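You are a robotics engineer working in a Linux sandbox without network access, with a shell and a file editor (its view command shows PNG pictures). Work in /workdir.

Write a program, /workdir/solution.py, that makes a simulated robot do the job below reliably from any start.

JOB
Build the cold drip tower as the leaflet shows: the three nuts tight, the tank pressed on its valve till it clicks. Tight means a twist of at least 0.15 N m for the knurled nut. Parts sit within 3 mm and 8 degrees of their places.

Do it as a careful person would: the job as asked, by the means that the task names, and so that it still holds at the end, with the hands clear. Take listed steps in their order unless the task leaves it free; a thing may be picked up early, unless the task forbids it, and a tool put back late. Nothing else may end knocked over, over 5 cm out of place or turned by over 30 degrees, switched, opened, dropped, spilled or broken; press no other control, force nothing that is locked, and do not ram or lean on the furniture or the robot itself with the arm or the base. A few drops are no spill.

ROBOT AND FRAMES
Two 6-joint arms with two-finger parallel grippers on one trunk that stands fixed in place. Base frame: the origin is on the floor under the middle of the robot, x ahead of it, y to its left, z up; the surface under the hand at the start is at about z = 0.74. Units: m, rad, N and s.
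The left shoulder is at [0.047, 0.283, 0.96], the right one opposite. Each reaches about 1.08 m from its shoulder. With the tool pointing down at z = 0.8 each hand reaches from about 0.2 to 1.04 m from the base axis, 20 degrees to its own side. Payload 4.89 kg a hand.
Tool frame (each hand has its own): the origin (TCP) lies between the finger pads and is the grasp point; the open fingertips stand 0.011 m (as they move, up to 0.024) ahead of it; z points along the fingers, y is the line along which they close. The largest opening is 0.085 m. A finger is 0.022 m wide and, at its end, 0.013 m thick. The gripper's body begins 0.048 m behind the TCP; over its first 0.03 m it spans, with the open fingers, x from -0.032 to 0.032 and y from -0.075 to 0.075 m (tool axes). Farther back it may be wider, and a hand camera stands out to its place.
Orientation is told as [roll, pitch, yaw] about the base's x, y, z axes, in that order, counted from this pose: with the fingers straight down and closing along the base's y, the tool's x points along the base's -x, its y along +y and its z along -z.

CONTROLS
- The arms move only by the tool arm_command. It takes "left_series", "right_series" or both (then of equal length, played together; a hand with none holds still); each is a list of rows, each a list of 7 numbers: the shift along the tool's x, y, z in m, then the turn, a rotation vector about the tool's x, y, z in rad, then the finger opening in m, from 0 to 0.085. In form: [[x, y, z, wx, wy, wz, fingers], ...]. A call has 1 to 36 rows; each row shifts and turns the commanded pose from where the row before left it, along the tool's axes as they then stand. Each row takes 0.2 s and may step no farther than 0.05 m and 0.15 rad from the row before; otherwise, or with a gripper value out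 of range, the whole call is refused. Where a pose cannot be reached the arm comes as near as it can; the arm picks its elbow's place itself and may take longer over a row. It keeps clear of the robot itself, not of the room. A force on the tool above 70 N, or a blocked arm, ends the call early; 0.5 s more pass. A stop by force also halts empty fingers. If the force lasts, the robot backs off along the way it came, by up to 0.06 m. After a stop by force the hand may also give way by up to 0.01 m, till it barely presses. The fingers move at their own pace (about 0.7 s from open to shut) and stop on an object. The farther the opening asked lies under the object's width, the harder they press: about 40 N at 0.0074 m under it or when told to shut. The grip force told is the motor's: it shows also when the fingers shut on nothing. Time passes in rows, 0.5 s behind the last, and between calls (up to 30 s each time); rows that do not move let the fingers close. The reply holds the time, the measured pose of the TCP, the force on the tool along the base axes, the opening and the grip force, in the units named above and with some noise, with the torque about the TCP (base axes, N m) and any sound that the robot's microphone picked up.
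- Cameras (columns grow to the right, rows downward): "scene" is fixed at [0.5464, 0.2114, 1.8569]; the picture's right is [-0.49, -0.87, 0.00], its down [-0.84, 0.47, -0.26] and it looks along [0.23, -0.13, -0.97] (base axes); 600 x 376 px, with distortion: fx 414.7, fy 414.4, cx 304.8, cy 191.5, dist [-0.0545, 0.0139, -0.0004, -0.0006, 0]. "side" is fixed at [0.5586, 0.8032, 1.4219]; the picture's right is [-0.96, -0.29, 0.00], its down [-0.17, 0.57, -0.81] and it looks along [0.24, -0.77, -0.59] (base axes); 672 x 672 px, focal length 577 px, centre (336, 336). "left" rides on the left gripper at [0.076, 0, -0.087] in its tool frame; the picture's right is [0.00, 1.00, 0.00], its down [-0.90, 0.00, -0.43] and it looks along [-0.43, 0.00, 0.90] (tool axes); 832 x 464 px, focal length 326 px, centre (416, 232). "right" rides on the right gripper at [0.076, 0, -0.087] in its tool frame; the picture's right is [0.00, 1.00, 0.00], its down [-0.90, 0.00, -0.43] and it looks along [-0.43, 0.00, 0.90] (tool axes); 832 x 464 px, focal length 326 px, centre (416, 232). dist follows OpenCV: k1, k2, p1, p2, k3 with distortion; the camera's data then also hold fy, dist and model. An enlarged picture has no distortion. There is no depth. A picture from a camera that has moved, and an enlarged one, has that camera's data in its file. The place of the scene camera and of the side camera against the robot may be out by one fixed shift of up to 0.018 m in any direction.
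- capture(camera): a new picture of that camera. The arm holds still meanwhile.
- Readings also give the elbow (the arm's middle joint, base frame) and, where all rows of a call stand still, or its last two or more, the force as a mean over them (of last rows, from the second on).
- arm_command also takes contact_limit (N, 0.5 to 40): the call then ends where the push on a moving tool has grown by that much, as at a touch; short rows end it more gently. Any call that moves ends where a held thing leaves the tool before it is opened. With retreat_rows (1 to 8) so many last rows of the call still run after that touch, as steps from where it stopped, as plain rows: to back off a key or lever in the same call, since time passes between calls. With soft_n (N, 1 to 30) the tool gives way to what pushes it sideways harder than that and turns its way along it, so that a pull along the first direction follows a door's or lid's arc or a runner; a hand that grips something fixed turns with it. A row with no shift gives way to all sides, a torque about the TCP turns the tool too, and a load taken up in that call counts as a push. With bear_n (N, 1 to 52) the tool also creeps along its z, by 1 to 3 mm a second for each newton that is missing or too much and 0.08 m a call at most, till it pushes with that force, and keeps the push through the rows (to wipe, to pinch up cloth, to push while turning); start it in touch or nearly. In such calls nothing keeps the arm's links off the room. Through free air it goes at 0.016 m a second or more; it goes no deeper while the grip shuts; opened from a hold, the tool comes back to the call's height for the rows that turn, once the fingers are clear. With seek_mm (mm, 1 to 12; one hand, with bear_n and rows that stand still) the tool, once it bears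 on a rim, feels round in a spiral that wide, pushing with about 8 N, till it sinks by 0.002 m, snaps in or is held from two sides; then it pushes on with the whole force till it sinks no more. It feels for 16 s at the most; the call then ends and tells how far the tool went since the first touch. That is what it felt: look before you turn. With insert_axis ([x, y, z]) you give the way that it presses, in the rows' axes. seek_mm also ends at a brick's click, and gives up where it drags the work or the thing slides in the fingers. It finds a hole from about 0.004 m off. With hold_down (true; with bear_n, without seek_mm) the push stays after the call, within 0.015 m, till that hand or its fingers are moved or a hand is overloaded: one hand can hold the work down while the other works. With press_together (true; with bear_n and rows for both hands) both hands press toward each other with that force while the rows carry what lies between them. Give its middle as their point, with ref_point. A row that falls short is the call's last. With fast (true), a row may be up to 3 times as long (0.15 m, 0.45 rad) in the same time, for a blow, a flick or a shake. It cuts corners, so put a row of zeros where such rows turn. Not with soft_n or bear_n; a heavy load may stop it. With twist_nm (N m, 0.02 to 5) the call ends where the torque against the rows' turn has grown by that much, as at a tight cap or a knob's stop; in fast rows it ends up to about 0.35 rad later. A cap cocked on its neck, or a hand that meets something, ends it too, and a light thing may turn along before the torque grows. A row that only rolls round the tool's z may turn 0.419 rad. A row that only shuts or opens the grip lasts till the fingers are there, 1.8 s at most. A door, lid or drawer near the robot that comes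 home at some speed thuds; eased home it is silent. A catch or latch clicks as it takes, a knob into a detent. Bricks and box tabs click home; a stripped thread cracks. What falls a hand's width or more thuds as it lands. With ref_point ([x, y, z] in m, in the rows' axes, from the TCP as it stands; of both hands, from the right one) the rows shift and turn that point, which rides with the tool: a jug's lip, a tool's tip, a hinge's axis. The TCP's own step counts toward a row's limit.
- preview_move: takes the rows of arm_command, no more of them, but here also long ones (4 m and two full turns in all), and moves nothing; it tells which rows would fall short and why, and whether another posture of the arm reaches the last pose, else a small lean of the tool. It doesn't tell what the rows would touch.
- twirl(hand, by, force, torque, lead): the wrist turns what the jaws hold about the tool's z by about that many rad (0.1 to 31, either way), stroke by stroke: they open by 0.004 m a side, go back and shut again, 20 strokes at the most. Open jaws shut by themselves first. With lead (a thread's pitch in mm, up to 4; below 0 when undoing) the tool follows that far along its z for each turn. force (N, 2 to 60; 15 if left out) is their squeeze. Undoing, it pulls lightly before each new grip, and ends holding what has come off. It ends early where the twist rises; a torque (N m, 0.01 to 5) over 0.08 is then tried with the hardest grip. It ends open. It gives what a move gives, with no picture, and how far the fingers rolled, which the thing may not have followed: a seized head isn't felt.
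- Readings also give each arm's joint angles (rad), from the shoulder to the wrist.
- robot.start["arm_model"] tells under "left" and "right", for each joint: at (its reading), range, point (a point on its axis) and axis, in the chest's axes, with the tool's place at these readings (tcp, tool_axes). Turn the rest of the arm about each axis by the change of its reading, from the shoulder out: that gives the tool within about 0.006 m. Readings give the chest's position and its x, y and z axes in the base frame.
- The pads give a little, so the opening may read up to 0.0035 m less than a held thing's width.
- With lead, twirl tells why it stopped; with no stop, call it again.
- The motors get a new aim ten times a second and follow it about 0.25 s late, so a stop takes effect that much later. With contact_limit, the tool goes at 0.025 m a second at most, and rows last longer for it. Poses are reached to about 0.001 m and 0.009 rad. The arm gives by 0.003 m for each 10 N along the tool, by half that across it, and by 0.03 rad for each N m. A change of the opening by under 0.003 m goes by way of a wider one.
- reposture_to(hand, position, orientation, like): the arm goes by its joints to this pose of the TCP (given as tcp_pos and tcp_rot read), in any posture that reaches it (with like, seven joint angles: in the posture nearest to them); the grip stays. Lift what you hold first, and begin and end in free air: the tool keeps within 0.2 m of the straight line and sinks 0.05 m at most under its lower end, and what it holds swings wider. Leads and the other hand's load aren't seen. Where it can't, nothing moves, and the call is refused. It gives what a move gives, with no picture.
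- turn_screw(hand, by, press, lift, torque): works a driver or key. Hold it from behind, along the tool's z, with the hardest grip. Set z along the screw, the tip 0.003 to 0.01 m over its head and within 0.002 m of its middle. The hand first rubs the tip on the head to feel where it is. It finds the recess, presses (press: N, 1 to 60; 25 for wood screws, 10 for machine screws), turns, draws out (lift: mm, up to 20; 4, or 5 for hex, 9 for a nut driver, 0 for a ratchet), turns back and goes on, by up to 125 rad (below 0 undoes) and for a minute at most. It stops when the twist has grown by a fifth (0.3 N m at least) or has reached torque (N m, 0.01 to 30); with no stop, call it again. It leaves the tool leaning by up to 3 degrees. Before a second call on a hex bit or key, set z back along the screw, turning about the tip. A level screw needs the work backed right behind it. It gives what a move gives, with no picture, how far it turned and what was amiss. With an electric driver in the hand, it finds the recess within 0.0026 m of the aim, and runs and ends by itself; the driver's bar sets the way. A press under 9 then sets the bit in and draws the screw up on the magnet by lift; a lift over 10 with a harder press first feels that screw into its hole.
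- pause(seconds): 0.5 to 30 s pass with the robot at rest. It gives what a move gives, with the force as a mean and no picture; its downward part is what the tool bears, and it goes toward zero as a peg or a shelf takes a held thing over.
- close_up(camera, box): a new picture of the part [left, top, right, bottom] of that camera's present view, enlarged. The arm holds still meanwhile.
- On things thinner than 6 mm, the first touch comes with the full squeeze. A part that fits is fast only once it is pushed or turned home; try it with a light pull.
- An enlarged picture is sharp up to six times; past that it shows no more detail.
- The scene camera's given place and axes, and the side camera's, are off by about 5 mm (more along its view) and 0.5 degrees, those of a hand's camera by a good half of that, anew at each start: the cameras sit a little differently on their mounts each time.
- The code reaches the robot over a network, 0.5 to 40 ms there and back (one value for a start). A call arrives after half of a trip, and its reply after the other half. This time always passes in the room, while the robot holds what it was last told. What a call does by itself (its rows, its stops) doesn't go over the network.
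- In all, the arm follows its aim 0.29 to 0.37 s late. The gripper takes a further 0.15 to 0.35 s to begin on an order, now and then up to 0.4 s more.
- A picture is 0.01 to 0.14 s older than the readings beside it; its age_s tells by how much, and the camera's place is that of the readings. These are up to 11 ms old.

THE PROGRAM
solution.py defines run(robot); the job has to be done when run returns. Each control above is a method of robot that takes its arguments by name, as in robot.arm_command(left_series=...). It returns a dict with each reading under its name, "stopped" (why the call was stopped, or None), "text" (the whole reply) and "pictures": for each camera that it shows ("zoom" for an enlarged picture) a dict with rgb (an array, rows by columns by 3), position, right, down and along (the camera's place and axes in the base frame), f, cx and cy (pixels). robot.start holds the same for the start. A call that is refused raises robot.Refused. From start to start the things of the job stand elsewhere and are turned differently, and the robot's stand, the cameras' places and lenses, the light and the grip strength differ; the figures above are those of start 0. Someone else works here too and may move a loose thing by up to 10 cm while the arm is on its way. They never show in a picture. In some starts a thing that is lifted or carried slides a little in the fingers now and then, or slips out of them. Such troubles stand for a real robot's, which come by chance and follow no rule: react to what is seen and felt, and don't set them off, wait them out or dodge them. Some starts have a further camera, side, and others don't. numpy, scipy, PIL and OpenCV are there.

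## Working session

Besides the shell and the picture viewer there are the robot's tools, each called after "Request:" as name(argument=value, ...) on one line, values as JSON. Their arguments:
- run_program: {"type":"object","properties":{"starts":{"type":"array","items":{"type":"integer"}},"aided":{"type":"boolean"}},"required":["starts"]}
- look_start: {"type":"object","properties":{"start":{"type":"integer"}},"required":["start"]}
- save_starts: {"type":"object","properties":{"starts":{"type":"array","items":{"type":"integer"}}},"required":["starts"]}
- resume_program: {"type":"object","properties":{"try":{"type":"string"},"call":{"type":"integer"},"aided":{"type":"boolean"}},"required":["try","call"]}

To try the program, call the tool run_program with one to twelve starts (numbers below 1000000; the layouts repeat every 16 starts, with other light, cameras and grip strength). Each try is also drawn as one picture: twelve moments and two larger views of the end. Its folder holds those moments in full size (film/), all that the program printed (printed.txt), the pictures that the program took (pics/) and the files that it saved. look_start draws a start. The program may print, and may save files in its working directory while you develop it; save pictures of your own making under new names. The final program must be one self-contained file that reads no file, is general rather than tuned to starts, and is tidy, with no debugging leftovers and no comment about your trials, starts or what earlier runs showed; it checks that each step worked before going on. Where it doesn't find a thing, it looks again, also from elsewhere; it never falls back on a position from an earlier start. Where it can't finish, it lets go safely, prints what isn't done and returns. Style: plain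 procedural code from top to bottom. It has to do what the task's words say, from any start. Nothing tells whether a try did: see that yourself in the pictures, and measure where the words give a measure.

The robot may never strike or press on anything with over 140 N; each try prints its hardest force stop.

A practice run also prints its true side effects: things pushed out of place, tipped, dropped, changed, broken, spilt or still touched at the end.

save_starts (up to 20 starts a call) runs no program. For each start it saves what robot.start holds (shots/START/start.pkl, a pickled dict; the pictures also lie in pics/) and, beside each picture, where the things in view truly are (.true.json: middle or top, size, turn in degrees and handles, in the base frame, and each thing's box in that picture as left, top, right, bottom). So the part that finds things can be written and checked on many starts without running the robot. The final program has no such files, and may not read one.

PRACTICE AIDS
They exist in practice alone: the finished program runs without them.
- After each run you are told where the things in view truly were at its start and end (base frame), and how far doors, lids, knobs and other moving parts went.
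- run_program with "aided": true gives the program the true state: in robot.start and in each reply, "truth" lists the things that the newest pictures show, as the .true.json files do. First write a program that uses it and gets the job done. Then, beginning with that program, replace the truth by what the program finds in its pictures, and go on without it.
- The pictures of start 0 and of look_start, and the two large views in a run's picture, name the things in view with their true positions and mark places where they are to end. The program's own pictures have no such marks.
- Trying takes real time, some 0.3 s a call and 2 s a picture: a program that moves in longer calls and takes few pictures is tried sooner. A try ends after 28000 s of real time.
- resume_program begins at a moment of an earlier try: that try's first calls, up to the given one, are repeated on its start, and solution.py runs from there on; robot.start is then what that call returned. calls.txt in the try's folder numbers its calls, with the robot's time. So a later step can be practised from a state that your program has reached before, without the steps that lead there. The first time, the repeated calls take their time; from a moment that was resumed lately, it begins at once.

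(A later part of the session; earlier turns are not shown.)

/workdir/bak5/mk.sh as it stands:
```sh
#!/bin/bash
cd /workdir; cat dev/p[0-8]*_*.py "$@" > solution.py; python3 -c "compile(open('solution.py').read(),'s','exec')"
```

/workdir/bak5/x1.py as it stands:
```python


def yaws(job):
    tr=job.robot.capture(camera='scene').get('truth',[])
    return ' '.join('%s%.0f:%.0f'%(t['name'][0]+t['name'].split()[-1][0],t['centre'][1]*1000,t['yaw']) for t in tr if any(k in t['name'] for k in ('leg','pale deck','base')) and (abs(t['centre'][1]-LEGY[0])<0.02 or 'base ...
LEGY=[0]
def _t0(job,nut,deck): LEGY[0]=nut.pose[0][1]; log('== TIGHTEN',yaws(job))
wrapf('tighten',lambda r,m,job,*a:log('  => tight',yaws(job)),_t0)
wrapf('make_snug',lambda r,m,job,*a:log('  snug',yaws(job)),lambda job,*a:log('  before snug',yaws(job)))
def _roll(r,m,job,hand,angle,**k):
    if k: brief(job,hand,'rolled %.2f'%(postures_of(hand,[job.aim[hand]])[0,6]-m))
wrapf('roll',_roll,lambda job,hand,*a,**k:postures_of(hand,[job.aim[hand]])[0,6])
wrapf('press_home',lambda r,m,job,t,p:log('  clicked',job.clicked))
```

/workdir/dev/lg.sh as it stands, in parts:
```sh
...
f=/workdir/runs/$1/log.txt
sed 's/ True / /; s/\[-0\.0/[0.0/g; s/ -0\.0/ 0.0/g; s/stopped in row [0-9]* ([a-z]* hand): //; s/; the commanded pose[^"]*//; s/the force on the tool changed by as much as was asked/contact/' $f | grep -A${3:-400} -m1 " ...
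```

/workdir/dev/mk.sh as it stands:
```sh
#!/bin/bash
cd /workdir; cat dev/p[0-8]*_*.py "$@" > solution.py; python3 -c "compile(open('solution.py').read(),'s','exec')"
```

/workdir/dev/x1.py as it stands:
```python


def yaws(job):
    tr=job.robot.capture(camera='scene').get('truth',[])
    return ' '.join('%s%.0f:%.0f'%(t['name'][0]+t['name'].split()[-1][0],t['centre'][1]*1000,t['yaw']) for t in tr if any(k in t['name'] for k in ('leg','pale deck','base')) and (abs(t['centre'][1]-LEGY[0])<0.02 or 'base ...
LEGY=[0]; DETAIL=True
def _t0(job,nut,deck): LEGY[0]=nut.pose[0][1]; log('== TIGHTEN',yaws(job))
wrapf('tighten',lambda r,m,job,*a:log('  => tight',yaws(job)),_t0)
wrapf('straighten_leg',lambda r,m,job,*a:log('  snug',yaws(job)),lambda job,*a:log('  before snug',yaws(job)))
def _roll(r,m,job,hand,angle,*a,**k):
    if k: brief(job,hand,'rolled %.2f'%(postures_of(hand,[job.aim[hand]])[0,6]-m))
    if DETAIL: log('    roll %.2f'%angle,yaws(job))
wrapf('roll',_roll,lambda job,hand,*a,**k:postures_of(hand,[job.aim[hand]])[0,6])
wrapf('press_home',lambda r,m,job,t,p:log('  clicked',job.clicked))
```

View /workdir/runs/033_start209/film.png

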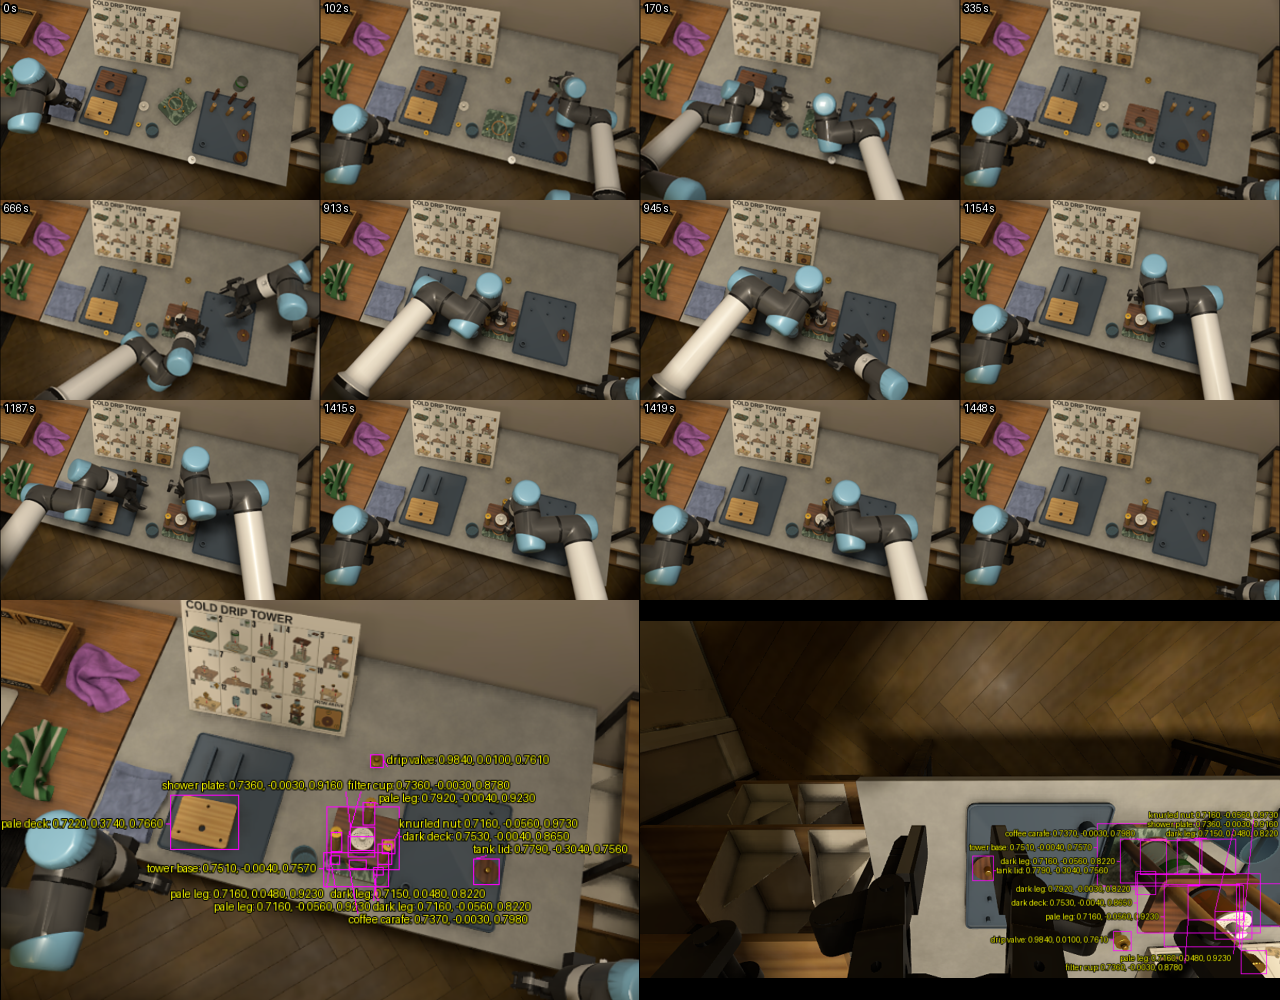

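```bash
cd /workdir; grep -l "left the tool" runs/0{2[4-9],3[0-2]}_*/log.txt | while read f; do echo $f; grep -B3 -A2 "left the tool" $f | grep -v -E "hover|STATE" | sed 's/; the commanded pose[^"]*//' | cut -c1-170; done | head -120
```

```text
runs/025_start42/log.txt
 499   pick True right tilt 0  gap 0.0116 36.0
 507   meas25 True H88 d81 c81 moved [-0.1 -0.0 0.7] seat moved [0.6 -0.2 -0.2] off [-1.4 -0.9 77.4] y0.0 l0.3 TRUE[-0.1 -0.1 -1.2] y64 l1
 513   meas26 True H88 d81 c77 moved [-0.3 -0.1 -0.2] seat moved [-0.3 -0.1 0.5] off [-0.5 0.0 64.2] y0.0 l0.4 TRUE[0.3 0.0 -1.4] y64 l1
 527     ! right ['stopped in row 7 (right hand): the held thing left the tool
 527   lower [0.4 0.8 14.7] from [-0.1 -0.3 63.9] F [0.8, 0.8, 0.4] stop
 530   meas27 True s94 d78 c75 moved [-1.2 -0.4 -0.1] seat moved [-0.9 -0.2 -0.3] off [-0.3 -0.2 0.2] y0.0 l0.2 TRUE[-0.0 0.5 -0.2] y61 l0
--
 837   pick True left tilt 30  gap 0.0223 30.7
 845     ! left ['stopped in row 10 (left hand): the held thing left the tool
 845     ! travel failed left [774.0 -24.3 1023.6] stopped in row 10 (left hand): the held thing left the tool
 952 END cpu 132
runs/027_start163/log.txt
 790 == MOVE nut [1019.7 11.8 740.3] y-0.2 l3.7 to [828.3 69.3 972.0] y89.1 l0.0
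 809   pick True right tilt 38 w24  gap 0.0226 29.6
 812     ! right ['heard: thud', 'stopped in row 11 (right hand): the held thing left the tool
 812     ! travel failed right [821.3 65.5 1022.7] stopped in row 11 (right hand): the held thing left the tool
 855   look_again nut n95 n86 [1070.8 104.2 751.0] y81.3 l90.5
 855   => False nut [1070.8 104.2 751.0] y81.3 l90.5 seat [242.5 34.8 -221.0]
runs/028_start163/log.txt
 103 == MOVE base [847.1 20.8 741.1] y159.9 l0.3 to [772.0 68.0 740.0] y-90.0 l0.0
 124     ! left ['stopped in row 10 (left hand): the held thing left the tool
 127   pick False left tilt 0 w70  gap 0.081 0.0
runs/028_start166/log.txt
  85 == MOVE carafe [761.2 -300.3 745.5] y-0.1 l0.9 to [784.0 92.0 760.2] y-90.3 l0.0
 101   pick True right tilt 15 w58  gap 0.0578 41.8
 104     ! right ['stopped in row 9 (right hand): the held thing left the tool
 104     ! travel failed right [782.1 91.0 849.5] stopped in row 9 (right hand): the held thing left the tool
 292 END cpu 124
runs/028_start167/log.txt
  28 == MOVE base [776.3 104.0 740.1] y-110.5 l0.1 to [736.0 56.0 740.0] y-90.0 l0.0
  74   pick True left tilt 0 w70  gap 0.0702 26.9
  76     ! left ['stopped in row 8 (left hand): the held thing left the tool
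  76     ! travel failed left [736.0 56.1 790.4] stopped in row 8 (left hand): the held thing left the tool
 120   look_again base b92 b73 [741.0 59.2 739.1] y-92.7 l0.1
runs/028_start168/log.txt
1536 == MOVE lid [812.7 -331.7 740.3] y0.1 l2.9 to [735.1 175.3 1049.3] y1.3 l0.0
1556     ! right ['stopped in row 10 (right hand): the held thing left the tool
1559   pick False right tilt 30 w14  gap 0.0323 0.1
runs/028_start170/log.txt
 121 == MOVE base [977.5 -17.0 740.5] y13.3 l0.4 to [676.0 -28.0 740.0] y-90.0 l0.0
 137     ! left ['stopped in row 5 (left hand): the held thing left the tool
 140   pick False left tilt 40 w70  gap 0.0805 0.1
 154     ! left ['stopped in row 5 (left hand): the held thing left the tool
 156   pick False left tilt 40 w70  gap 0.0803 0.1
 171     ! left ['stopped in row 4 (left hand): the held thing left the tool
 174   pick False left tilt 40 w70  gap 0.0801 0.1
 185     ! left ['stopped in row 4 (left hand): the held thing left the tool
 188   pick False left tilt 40 w70  gap 0.0805 0.1
runs/028_start172/log.txt
 315   look_again base b25 b28 b91 b81 [838.8 -4.2 740.1] y-88.8 l0.2
 338     ! right ['stopped in row 10 (right hand): the held thing left the tool
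 340   pick False right tilt 0 w70  gap 0.0803 0.0
 354     ! right ['stopped in row 10 (right hand): the held thing left the tool
 356   pick False right tilt 0 w70  gap 0.0804 0.0
 374     ! left ['stopped in row 10 (left hand): the held thing left the tool
 377   pick False left tilt 0 w70  gap 0.0805 0.0
runs/028_start175/log.txt
  26 == MOVE nut [719.7 22.8 739.0] y-0.1 l1.9 to [724.0 -196.0 745.0] y-0.1 l0.0
  68   pick True right tilt 0 w24  gap 0.022 17.6
  72     ! right ['stopped in row 10 (right hand): the held thing left the tool
  72     ! travel failed right [724.1 -195.9 785.8] stopped in row 10 (right hand): the held thing left the tool
 284 END cpu 121
runs/029_start179/log.txt
 127   pick True left tilt 0 w70  gap 0.0699 25.7
 134   meas3 True H91 moved [-2.3 -3.9 -1.9] seat moved [0.0 0.0 0.0] off [-3.1 -1.2 13.2] y-0.1 l8.2 TRUE[1.6 3.2 -16.2] y-90 l8
 135   meas4 True H92 moved [-1.7 -2.9 -0.8] seat moved [0.0 0.0 0.0] off [-3.1 -1.8 14.9] y0.0 l7.1 TRUE[1.6 2.8 -12.9] y-90 l7
 137     ! left ['stopped in row 4 (left hand): the held thing left the tool
 137     ! travel failed left [769.8 64.7 793.2] stopped in row 4 (left hand): the held thing left the tool
 181   look_again base b96 b74 b90 b90 [771.5 66.9 739.7] y-91.0 l0.1
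runs/029_start181/log.txt
1354 == MOVE valve [642.9 -19.2 739.8] y-0.1 l0.8 to [770.8 69.8 944.7] y-89.0 l0.0
1370   pick True left tilt 0 w32  gap 0.0323 25.8
1373     ! left ['heard: thud', 'stopped in row 9 (left hand): the held thing left the tool
1373     ! travel failed left [770.8 69.7 1019.5] stopped in row 9 (left hand): the held thing left the tool
1413   look_again valve v81 v69 v89 v84 [649.7 -21.7 743.6] y95.2 l61.4
1413   => False valve [649.7 -21.7 743.6] y95.2 l61.4 seat [-121.1 -91.5 -201.1]
runs/029_start189/log.txt
 127 == MOVE carafe [929.3 -502.8 740.9] y0.1 l1.0 to [688.1 -16.2 760.1] y-90.2 l0.0
 147   pick True right tilt 0 w58  gap 0.058 34.3
 152     ! right ['stopped in row 8 (right hand): the held thing left the tool
 152     ! travel failed right [688.5 -16.0 848.0] stopped in row 8 (right hand): the held thing left the tool
 191     ! travel failed right [867.7 -620.4 851.5] None
 193     ! travel failed right [852.2 -615.4 851.5] None
--
 230     ! travel failed right [520.0 -360.0 1050.0] stopped in row 2 (right hand): the force on the tool passed its limit at 80 N (the readings are from after the stop)
 233     ! travel failed right [890.8 -590.1 822.5] None
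 234     ! right ['stopped in row 3 (right hand): the held thing left the tool
 234     ! travel failed right [520.0 -360.0 1050.0] stopped in row 3 (right hand): the held thing left the tool
 236     ! travel failed right [890.8 -590.1 822.5] None
 237     ! right ['stopped in row 3 (right hand): the held thing left the tool
 237     ! travel failed right [520.0 -360.0 1050.0] stopped in row 3 (right hand): the held thing left the tool
 238     ! travel failed right [890.8 -590.1 822.5] None
--
 750     ! right ['stopped in row 5 (right hand): the force on the tool passed its limit at 70 N (the readings are from after the stop)
 750     ! travel failed right [890.8 -585.6 826.1] stopped in row 5 (right hand): the force on the tool passed its limit at 70 N (the readings are from after the stop)
 751     ! right ['stopped in row 3 (right hand): the held thing left the tool
 751     ! travel failed right [520.0 -360.0 1050.0] stopped in row 3 (right hand): the held thing left the tool
 753     ! right ['stopped in row 4 (right hand): the force on the tool passed its limit at 70 N (the readings are from after the stop)
--
 834     ! right ['stopped in row 4 (right hand): the force on the tool passed its limit at 70 N (the readings are from after the stop)
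 834     ! travel failed right [890.8 -585.9 825.9] stopped in row 4 (right hand): the force on the tool passed its limit at 70 N (the readings are from after the stop)
 835     ! right ['stopped in row 3 (right hand): the held thing left the tool
 835     ! travel failed right [520.0 -360.0 1050.0] stopped in row 3 (right hand): the held thing left the tool
 837     ! right ['stopped in row 4 (right hand): the force on the tool passed its limit at 70 N (the readings are from after the stop)
--
 922     ! right ['stopped in row 5 (right hand): the force on the tool passed its limit at 70 N (the readings are from after the stop)
 922     ! travel failed right [890.6 -585.7 826.0] stopped in row 5 (right hand): the force on the tool passed its limit at 70 N (the readings are from after the stop)
 923     ! right ['stopped in row 3 (right hand): the held thing left the tool
 923     ! travel failed right [520.0 -360.0 1050.0] stopped in row 3 (right hand): the held thing left the tool
 923   => False carafe [901.8 -524.7 769.9] y15.4 l90.2 seat [9.8 -28.7 -4.2]
--
1066     ! right ['stopped in row 6 (right hand): the force on the tool passed its limit at 76 N (the readings are from after the stop)
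1066     ! travel failed right [891.9 -585.9 824.2] stopped in row 6 (right hand): the force on the tool passed its limit at 76 N (the readings are from after the stop)
1067     ! right ['stopped in row 3 (right hand): the held thing left the tool
1067     ! travel failed right [520.0 -360.0 1050.0] stopped in row 3 (right hand): the held thing left the tool
1068     ! right ['stopped in row 4 (right hand): the force on the tool passed its limit at 70 N (the readings are from after the stop)
--
1153     ! right ['stopped in row 5 (right hand): the force on the tool passed its limit at 74 N (the readings are from after the stop)
1153     ! travel failed right [890.7 -585.7 826.2] stopped in row 5 (right hand): the force on the tool passed its limit at 74 N (the readings are from after the stop)
```

```bash
cd /workdir; cat dev/p6_survey.py dev/p4b_find.py
```

```text
# ---------------------------------------------------------------- surveying the table

# where each hand takes its wide pictures: x, y, heading, tilt
STATIONS = {'left': [(0.68, 0.36, 0, 0), (0.74, 0.36, -1.2, 0), (0.74, 0.16, 0, 0), (0.86, 0.12, 0, 0.3)],
            'right': [(0.74, -0.16, 0, 0), (0.92, -0.32, 0, 0.3), (0.74, -0.36, 1.2, 0), (0.68, -0.36, 0, 0)]}
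PADS = [slab(0.01, 2.68, 0.005, -26.2, 8.2, (10.8, 47.53 * side)) for side in (1, -1)]
MOUNT_SPREAD = np.array([3, 3, 4, 5, 5, 5]) * MM


def stand_back(job, hand):
    """Takes an empty hand out of the way."""
    goal = np.array([0.52, 0.36 * SIDE[hand], 1.05]), FINGERS_DOWN
    if np.linalg.norm(job.aim[hand][0] - goal[0]) > 0.01:
        travel(job, hand, goal, rest=0)


def take_round(job, ahead=0.0):
    """Wide pictures of the whole table, from both hands."""
    pictures = []
    for hand in SIDE:
        stand_back(job, OTHER[hand])
        job.gap[hand] = OPEN
        for x, y, heading, tilt in STATIONS[hand]:
            if travel(job, hand, (np.array([x + ahead, y, 1.08 - abs(ahead)]), tool_frame(heading, tilt))):
                pictures.append(capture(job, hand))
    return pictures


def calibrate(job, pictures, fits=()):
    """Finds how the cameras sit on their mounts, from the open finger pads in the pictures and from the fits of parts."""
    pads = []
    for hand in SIDE:
        found = []
        for picture in pictures:
            if picture['hand'] == hand:
                eye, axes = picture['camera']
                found.append(fit([dict(picture, hands=[])], PADS, picture['tool'], MOUNT_SPREAD, axes=axes, pivot=eye))
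                found[-1].pose = picture['tool']
        pads += [one for one in found if one.quality > max(other.quality for other in found) - 0.07]
    errors = adjust(pads + list(fits), [np.zeros(6)] * len(pads) + [[0.01, 0.01, 0.01, 0.03, 0.03, 0.03]] * len(fits), MOUNT_SPREAD)
    for hand in SIDE:
        job.mount[hand] = job.mount[hand] + errors[hand]
    for picture in pictures:
        picture['camera'] = on_mount(picture['camera'], errors[picture['hand']])


def named(job, name):
    return [thing for thing in job.things if thing.name == name]


def on_ground(job, pictures, maps):
    """For each cell of the grid: the mean of the pictures' maps there."""
    maps = [masked(picture, values, blockers_of(job)) for picture, values in zip(pictures, maps)]
    return mean_over_views(pictures, maps, GRID[:, :, None] + 0.003 * UP)


def bare_table(job, pictures):
    return on_ground(job, pictures, [likeness(job, picture, (0, 0, -0.2)) ** 0.3 for picture in pictures]) > 0.45


def rectangle(border):
    return cv2.boxPoints(cv2.minAreaRect(border)).round().astype(np.int32)


def filled_out(cells, least, hull):
    """The hulls of those patches of cells that have at least this area."""
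    hulls = np.zeros(cells.shape, np.uint8)
    for border in cv2.findContours(ndimage.binary_opening(cells, iterations=2).astype(np.uint8), cv2.RETR_EXTERNAL, cv2.CHAIN_APPROX_NONE)[0]:
        if cv2.contourArea(border) * CELL ** 2 > least:
            cv2.fillConvexPoly(hulls, hull(border), 1)
    return hulls > 0


def table_top(job, leaflet):
    """The cells of the table, without those behind this x on the leaflet's side."""
    return job.on_table & ((GRID[..., 0] < leaflet) | (GRID[..., 1] < 0.04))


def map_ground(job, pictures):
    """For each cell of the grid: how far the bare table reaches round it, how far the flat floor of a tray, and whether it is a rim."""
    table = bare_table(job, pictures)
    tray = on_ground(job, pictures, [likeness(job, picture, TRAY_COLOUR) ** 0.5 * (1 - roughness(picture)) for picture in pictures]) > 0.3
    tray &= ~table
    floors = tray.copy()
    for thing in job.things:
        local, ground = placed(inverse(thing.pose), GRID), table if thing.pose[0][2] < TABLE + 0.012 else floors
        ground |= np.min([prism_distance(prism[:6] + (-1, 1), local) for prism in thing.shape], 0) < 0.012
    floors = filled_out(floors, 0.003, rectangle)
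    table &= (GRID[..., 0] < 1.0) & ~ndimage.binary_dilation(floors, iterations=2)
    job.rims = ndimage.binary_dilation(floors, iterations=4) & ~floors
    job.table_room, job.tray_room = (CELL * ndimage.distance_transform_edt(np.pad(ndimage.median_filter(bare, 3), 1))[1:-1, 1:-1]
                                     for bare in (table, tray))


def survey(job):
    """Finds all parts, and where the table and the trays are bare."""
    pictures = take_round(job)
    calibrate(job, pictures)
    job.white = {hand: table_colour([picture for picture in pictures if picture['hand'] == hand]) for hand in SIDE}
    job.on_table = filled_out(bare_table(job, pictures), 0.05, cv2.convexHull)
    job.right_edge = GRID[job.on_table][:, 1].min()
    fits = []
    for thing in job.things:
        fits.append(find(job, pictures, thing, table_top(job, 1.015)))
        thing.pose = fits[-1].pose if fits[-1].quality > SURE else None
    calibrate(job, pictures, [found for thing, found in zip(job.things, fits) if thing.pose is not None])
    for thing, found in zip(job.things, fits):
        thing.pose = thing.pose and found.pose
    for thing, found in zip(job.things, fits):
        if found.quality < PLAIN:
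            look_again(job, thing)
    for legs in named(job, 'dark leg'), named(job, 'pale leg'):
        legs.sort(key=lambda leg: leg.pose[0][1])
        row = legs[-1].pose[0] - legs[0].pose[0]
        for leg in legs:
            leg.pose = upright(*leg.pose[0], np.arctan2(row[1], row[0]))
    map_ground(job, pictures)


def look_closely(job, thing):
    """Enlarged pictures of a part from two sides."""
    middle, pictures = placed(thing.pose, middle_of(thing)), []
    hand = 'left' if middle[1] > 0 else 'right'
    stand_back(job, OTHER[hand])
    for side in (1, -1):
        if watch(job, hand, middle, (35, 50, 65), (0.22, 0.28, 0.34), lambda way: side * way[:, 1], [thing]):
            pictures.append(look(job, hand, points_of(thing), 0.02))
    return pictures


def look_again(job, thing):
    """Searches for a part that isn't where it was: standing near by, or else resting anywhere in any way."""
    job.searches += 1
    pictures, allowed, leans = [], table_top(job, 1.11), (0,) + LYING.get(thing.name, ())
    searches = [(cells_near(thing.pose[0], 0.13), (0,))] if thing.pose else []
    for ahead in (0, -0.05, 0.05) * (job.searches < 12):
        pictures += take_round(job, ahead)
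        for cells, guesses in searches + [(True, leans)] * 2:
            thing.pose = None
            guess = find(job, pictures, thing, allowed & cells, guesses)
            if guess.quality > 0.4:
                thing.pose, near = guess.pose, cells_near(placed(guess.pose, colour_points(thing).mean(0)), 0.025)
                close = look_closely(job, thing)
                found = find(job, pictures, thing, near, leans, close)
                if found.quality and close:
                    found.quality = np.mean([refit(job, [picture], thing, found.pose, 0.7 * MM, 0.015, 0.01).quality for picture in close])
                if found.quality > (SEEN if guess.quality > PLAIN else SURE):
                    thing.pose, points = found.pose, points_of(thing, found.pose)
                    job.leaflet = max(job.leaflet, points[points[:, 1] > 0.05, 0].max(initial=0) + 0.01)
                    return
                allowed &= ~near
    raise RuntimeError(f'the {thing.name} is nowhere to be seen')


# ---------------------------------------------------------------- finding the parts

# the prisms of a part that show its colour, and that colour against the table's: log red/green, log blue/green, log brightness
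COLOURS = {
    'base': ([0], (-0.17, -0.11, -0.25)),
    'dark deck': ([0], (0.35, -0.27, -0.7)),
    'pale deck': ([0], (0.22, -0.42, -0.2)),
    'dark leg': ([0], (0.4, -0.35, -1.3)),
    'pale leg': ([0], (0.26, -0.5, -0.55)),
    'cup': ([0], (0.53, -1.1, -1.05)),
    'carafe': ([1], (-0.6, -0.8, -0.7)),
    'tank': ([1], (-0.33, 0.22, -0.75)),
    'lid': ([1], (0.36, -0.29, -0.85)),
    'valve': ([2, 3], (0.23, -0.95, -0.5)),
    'nut': ([1], (0.24, -0.9, -0.45)),
    'plate': ([1], (0, 0, 0.2)),
    'sieve': ([0, 2], (0, 0, -0.1)),
}
# the leans in which a part that has fallen over comes to rest
LYING = {'carafe': (90, 180), 'tank': (90, 180), 'cup': (97, 80, 180), 'sieve': (104,), 'dark leg': (90,), 'pale leg': (90,),
         'nut': (90, 57, 180), 'valve': (90, 64, 133, 180)}
TRAY_COLOUR = (-0.14, 0.17, -0.55)
PLAIN, SURE, SEEN = 0.8, 0.68, 0.55  # the quality that a fit needs: from afar, from close by, and where the part is expected
CELL = 0.004
GRID = np.stack(np.meshgrid(np.arange(0.604, 1.2, CELL), np.arange(-0.58, 0.58, CELL), TABLE, indexing='ij'), -1)[:, :, 0]


def cells_near(point, radius):
    return np.linalg.norm((GRID - point)[..., :2], axis=2) < radius


def at_cells(values, points):
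    """The values of a map over the grid under these points."""
    cells = np.clip(np.round((points[..., :2] - GRID[0, 0, :2]) / CELL).astype(int), 0, np.array(values.shape) - 1)
    return values[cells[..., 0], cells[..., 1]]


def log_colours(rgb):
    red, green, blue = np.moveaxis(np.log(rgb + 6), -1, 0)
    return np.stack([red - green, blue - green, green], -1)


def table_colour(pictures):
    """The colour that a camera gives the table, which is the brightest large thing in its wide pictures."""
    points = GRID[:100:4, ::4].reshape(-1, 3)
    colours = np.vstack([log_colours(sample(p['image'], project(p, points[in_view(p, points, [])])[None])[0]) for p in pictures])
    return np.median(colours[colours[:, 2] > np.percentile(colours[:, 2], 60)], 0)


def likeness(job, picture, colour):
    """How well each pixel matches a colour, from 0 to 1."""
    if 'colours' not in picture:
        picture['colours'] = log_colours(picture['image']) - job.white[picture['hand']]
    spread = 0.045 + 0.16 * np.hypot(colour[0], colour[1])
    off = (picture['colours'] - np.float32(colour)) / np.float32([spread, spread, 0.8])
    return np.exp(-0.5 * (off ** 2).sum(2))


def roughness(picture):
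    light = np.log(picture['image'][..., 1] + 10)
    return np.clip(cv2.GaussianBlur(np.abs(light - cv2.GaussianBlur(light, (0, 0), 2)), (0, 0), 1.5) / 0.03, 0, 1)


def masked(picture, values, blockers):
    """Two layers: the values of a picture's pixels where none of the blockers shows, and 1 there; elsewhere both are 0."""
    mask = np.ones(picture['image'].shape[:2], np.uint8)
    for shape, pose in blockers + picture['hands']:
        for prism in shape:
            rim = perimeter(prism)[::4]
            points = placed(pose, np.column_stack([np.tile(rim, (2, 1)), np.repeat(prism[6:], len(rim))]))
            points = points[placed(inverse(picture['camera']), points)[:, 2] > 0.02]
            if prism[0] != HOLE and len(points) > 2:
                cv2.fillConvexPoly(mask, cv2.convexHull(project(picture, points).astype(np.int32)), 0)
    mask = cv2.erode(mask, np.ones((5, 5), np.uint8))
    return np.dstack([values * mask, mask]).astype(np.float32)


def mean_over_views(pictures, maps, points):
    """For each group of points: the mean of the masked maps at their pixels. It counts less where little is seen."""
    total = 0
    for picture, layers in zip(pictures, maps):
        pixels = project(picture, points.reshape(-1, *points.shape[-2:]))
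        total = total + np.vstack([cv2.remap(layers, part[..., 0], part[..., 1], cv2.INTER_LINEAR).mean(1)
                                   for part in np.array_split(pixels, 1 + len(pixels) // 30000)])
    return (total[:, 0] / (total[:, 1] + 0.25)).reshape(points.shape[:-2])


def blockers_of(job, but=()):
    return [(thing.shape, thing.pose) for thing in job.things if thing.pose is not None and all(thing is not other for other in but)]


def resting_poses(thing, lean):
    """The poses in which a part can rest with this lean on the table or on a tray, relative to its spot on the table."""
    yaws = np.radians(np.arange(0, 360, 12)) if thing.name in ANGULAR[:3] or 0 < lean < 180 else [0]
    return [shifted(resting(thing, np.radians(lean), yaw), z * UP) for z in ((0.003, 0.021) if 'deck' in thing.name else (0.002,)) for yaw in yaws]


def colour_points(thing):
    """Points of a part that show its colour."""
    prisms, points = COLOURS[thing.name][0], []
    for prism in (thing.shape[k] for k in prisms):
        rim = outline(prism)[0]
        rim = rim[np.linspace(0, len(rim), 24 // len(prisms), endpoint=False).astype(int)] - prism[1:3]
        inset = 1 if thing.name in ('carafe', 'plate') else max(0.7, 1 - 0.006 / prism[3])
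        points.append(np.column_stack([rim * inset + prism[1:3], np.resize(np.linspace(*prism[6:], 11)[1::2], len(rim))]))
    return np.vstack(points)


def candidates(job, pictures, thing, rests, allowed):
    """The poses in which the part's colour points fall best on its colour, with their scores, the best first."""
    points = colour_points(thing)
    maps = [likeness(job, picture, COLOURS[thing.name][1]) for picture in pictures]
    if thing.name in ('plate', 'sieve'):
        maps = [values ** 0.125 * roughness(picture) for values, picture in zip(maps, pictures)]
    maps = [masked(picture, values, blockers_of(job, [thing])) for picture, values in zip(pictures, maps)]
    middle, reach = points.mean(0), np.ptp(points[:, :2], axis=0).max() / 2
    rough = mean_over_views(pictures, maps, GRID[:, :, None] + placed(rests[0], middle)[2] * UP)
    rough = ndimage.uniform_filter(rough, 1 + 2 * int(reach / CELL + 0.5)) * allowed
    spots = GRID.reshape(-1, 3)[np.argsort(-rough, axis=None)[:300 if len(rests) > 1 else 2000]]
    rests = [shifted(rest, -(rest[1] @ middle) * [1, 1, 0]) for rest in rests]
    scores = mean_over_views(pictures, maps, spots[:, None] + np.array([placed(rest, points) for rest in rests])[:, None])
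    found = []
    for k, spot in zip(*np.unravel_index(np.argsort(-scores, axis=None)[:3000], scores.shape)):
        if len(found) < 8 and scores[k, spot] > 0.05 and all(
                np.linalg.norm(spots[spot] - spots[other]) > max(reach, 0.015) or np.trace(rests[k][1].T @ rests[j][1]) < 2.4
                for j, other in found):
            found.append((k, spot))
    return [(scores[k, spot], shifted(rests[k], spots[spot])) for k, spot in found]


def refit(job, pictures, thing, pose, shift, lean, spin):
    """Fits a part that is about at this pose. A round part keeps its turn."""
    spread = [shift, shift, shift, lean, lean, spin * (thing.name in ANGULAR)]
    return fit(pictures, thing.shape, pose, spread, blockers_of(job, [thing]), pose[1], pose[0] + pose[1] @ middle_of(thing))


def find(job, pictures, thing, allowed, leans=(0,), close=()):
    """The best fit of a part that rests with one of these leans in the allowed cells. It is fitted in the close pictures, if any."""
    allowed = allowed & (parts_distance(job, GRID + 0.015 * UP, [thing]) > 0.004)
    best, worth = SimpleNamespace(quality=0), 0
    for lean in leans:
        for score, pose in candidates(job, pictures, thing, resting_poses(thing, lean), allowed):
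            if score > worth:
                found = refit(job, close or pictures, thing, pose, *((4 * MM, 0.15, 0.07) if 0 < lean < 180 else (3 * MM, 0.02, 0.07)))
                if found.quality ** 2 * score > worth:
                    best, worth = found, found.quality ** 2 * score
    if worth:
        spins = (0, -0.52, 0.52) if thing.name == 'dark leg' else (0,)
        again = max((refit(job, close or pictures, thing, chain(best.pose, upright(0, 0, 0, spin)), 2 * MM, 0.03, 0.02 + 0.3 * max(spins))
                     for spin in spins), key=lambda one: one.quality)
        best = again if again.quality > best.quality - 0.02 else best
    return best
```

```bash
cd /workdir; sed -i 's/DETAIL=True/DETAIL=False/' dev/x1.py; dev/mk.sh dev/dbg.py dev/x1.py; df -h /workdir | tail -1
```

```text
/dev/vda        252G  4.0G   78G   5% /
```

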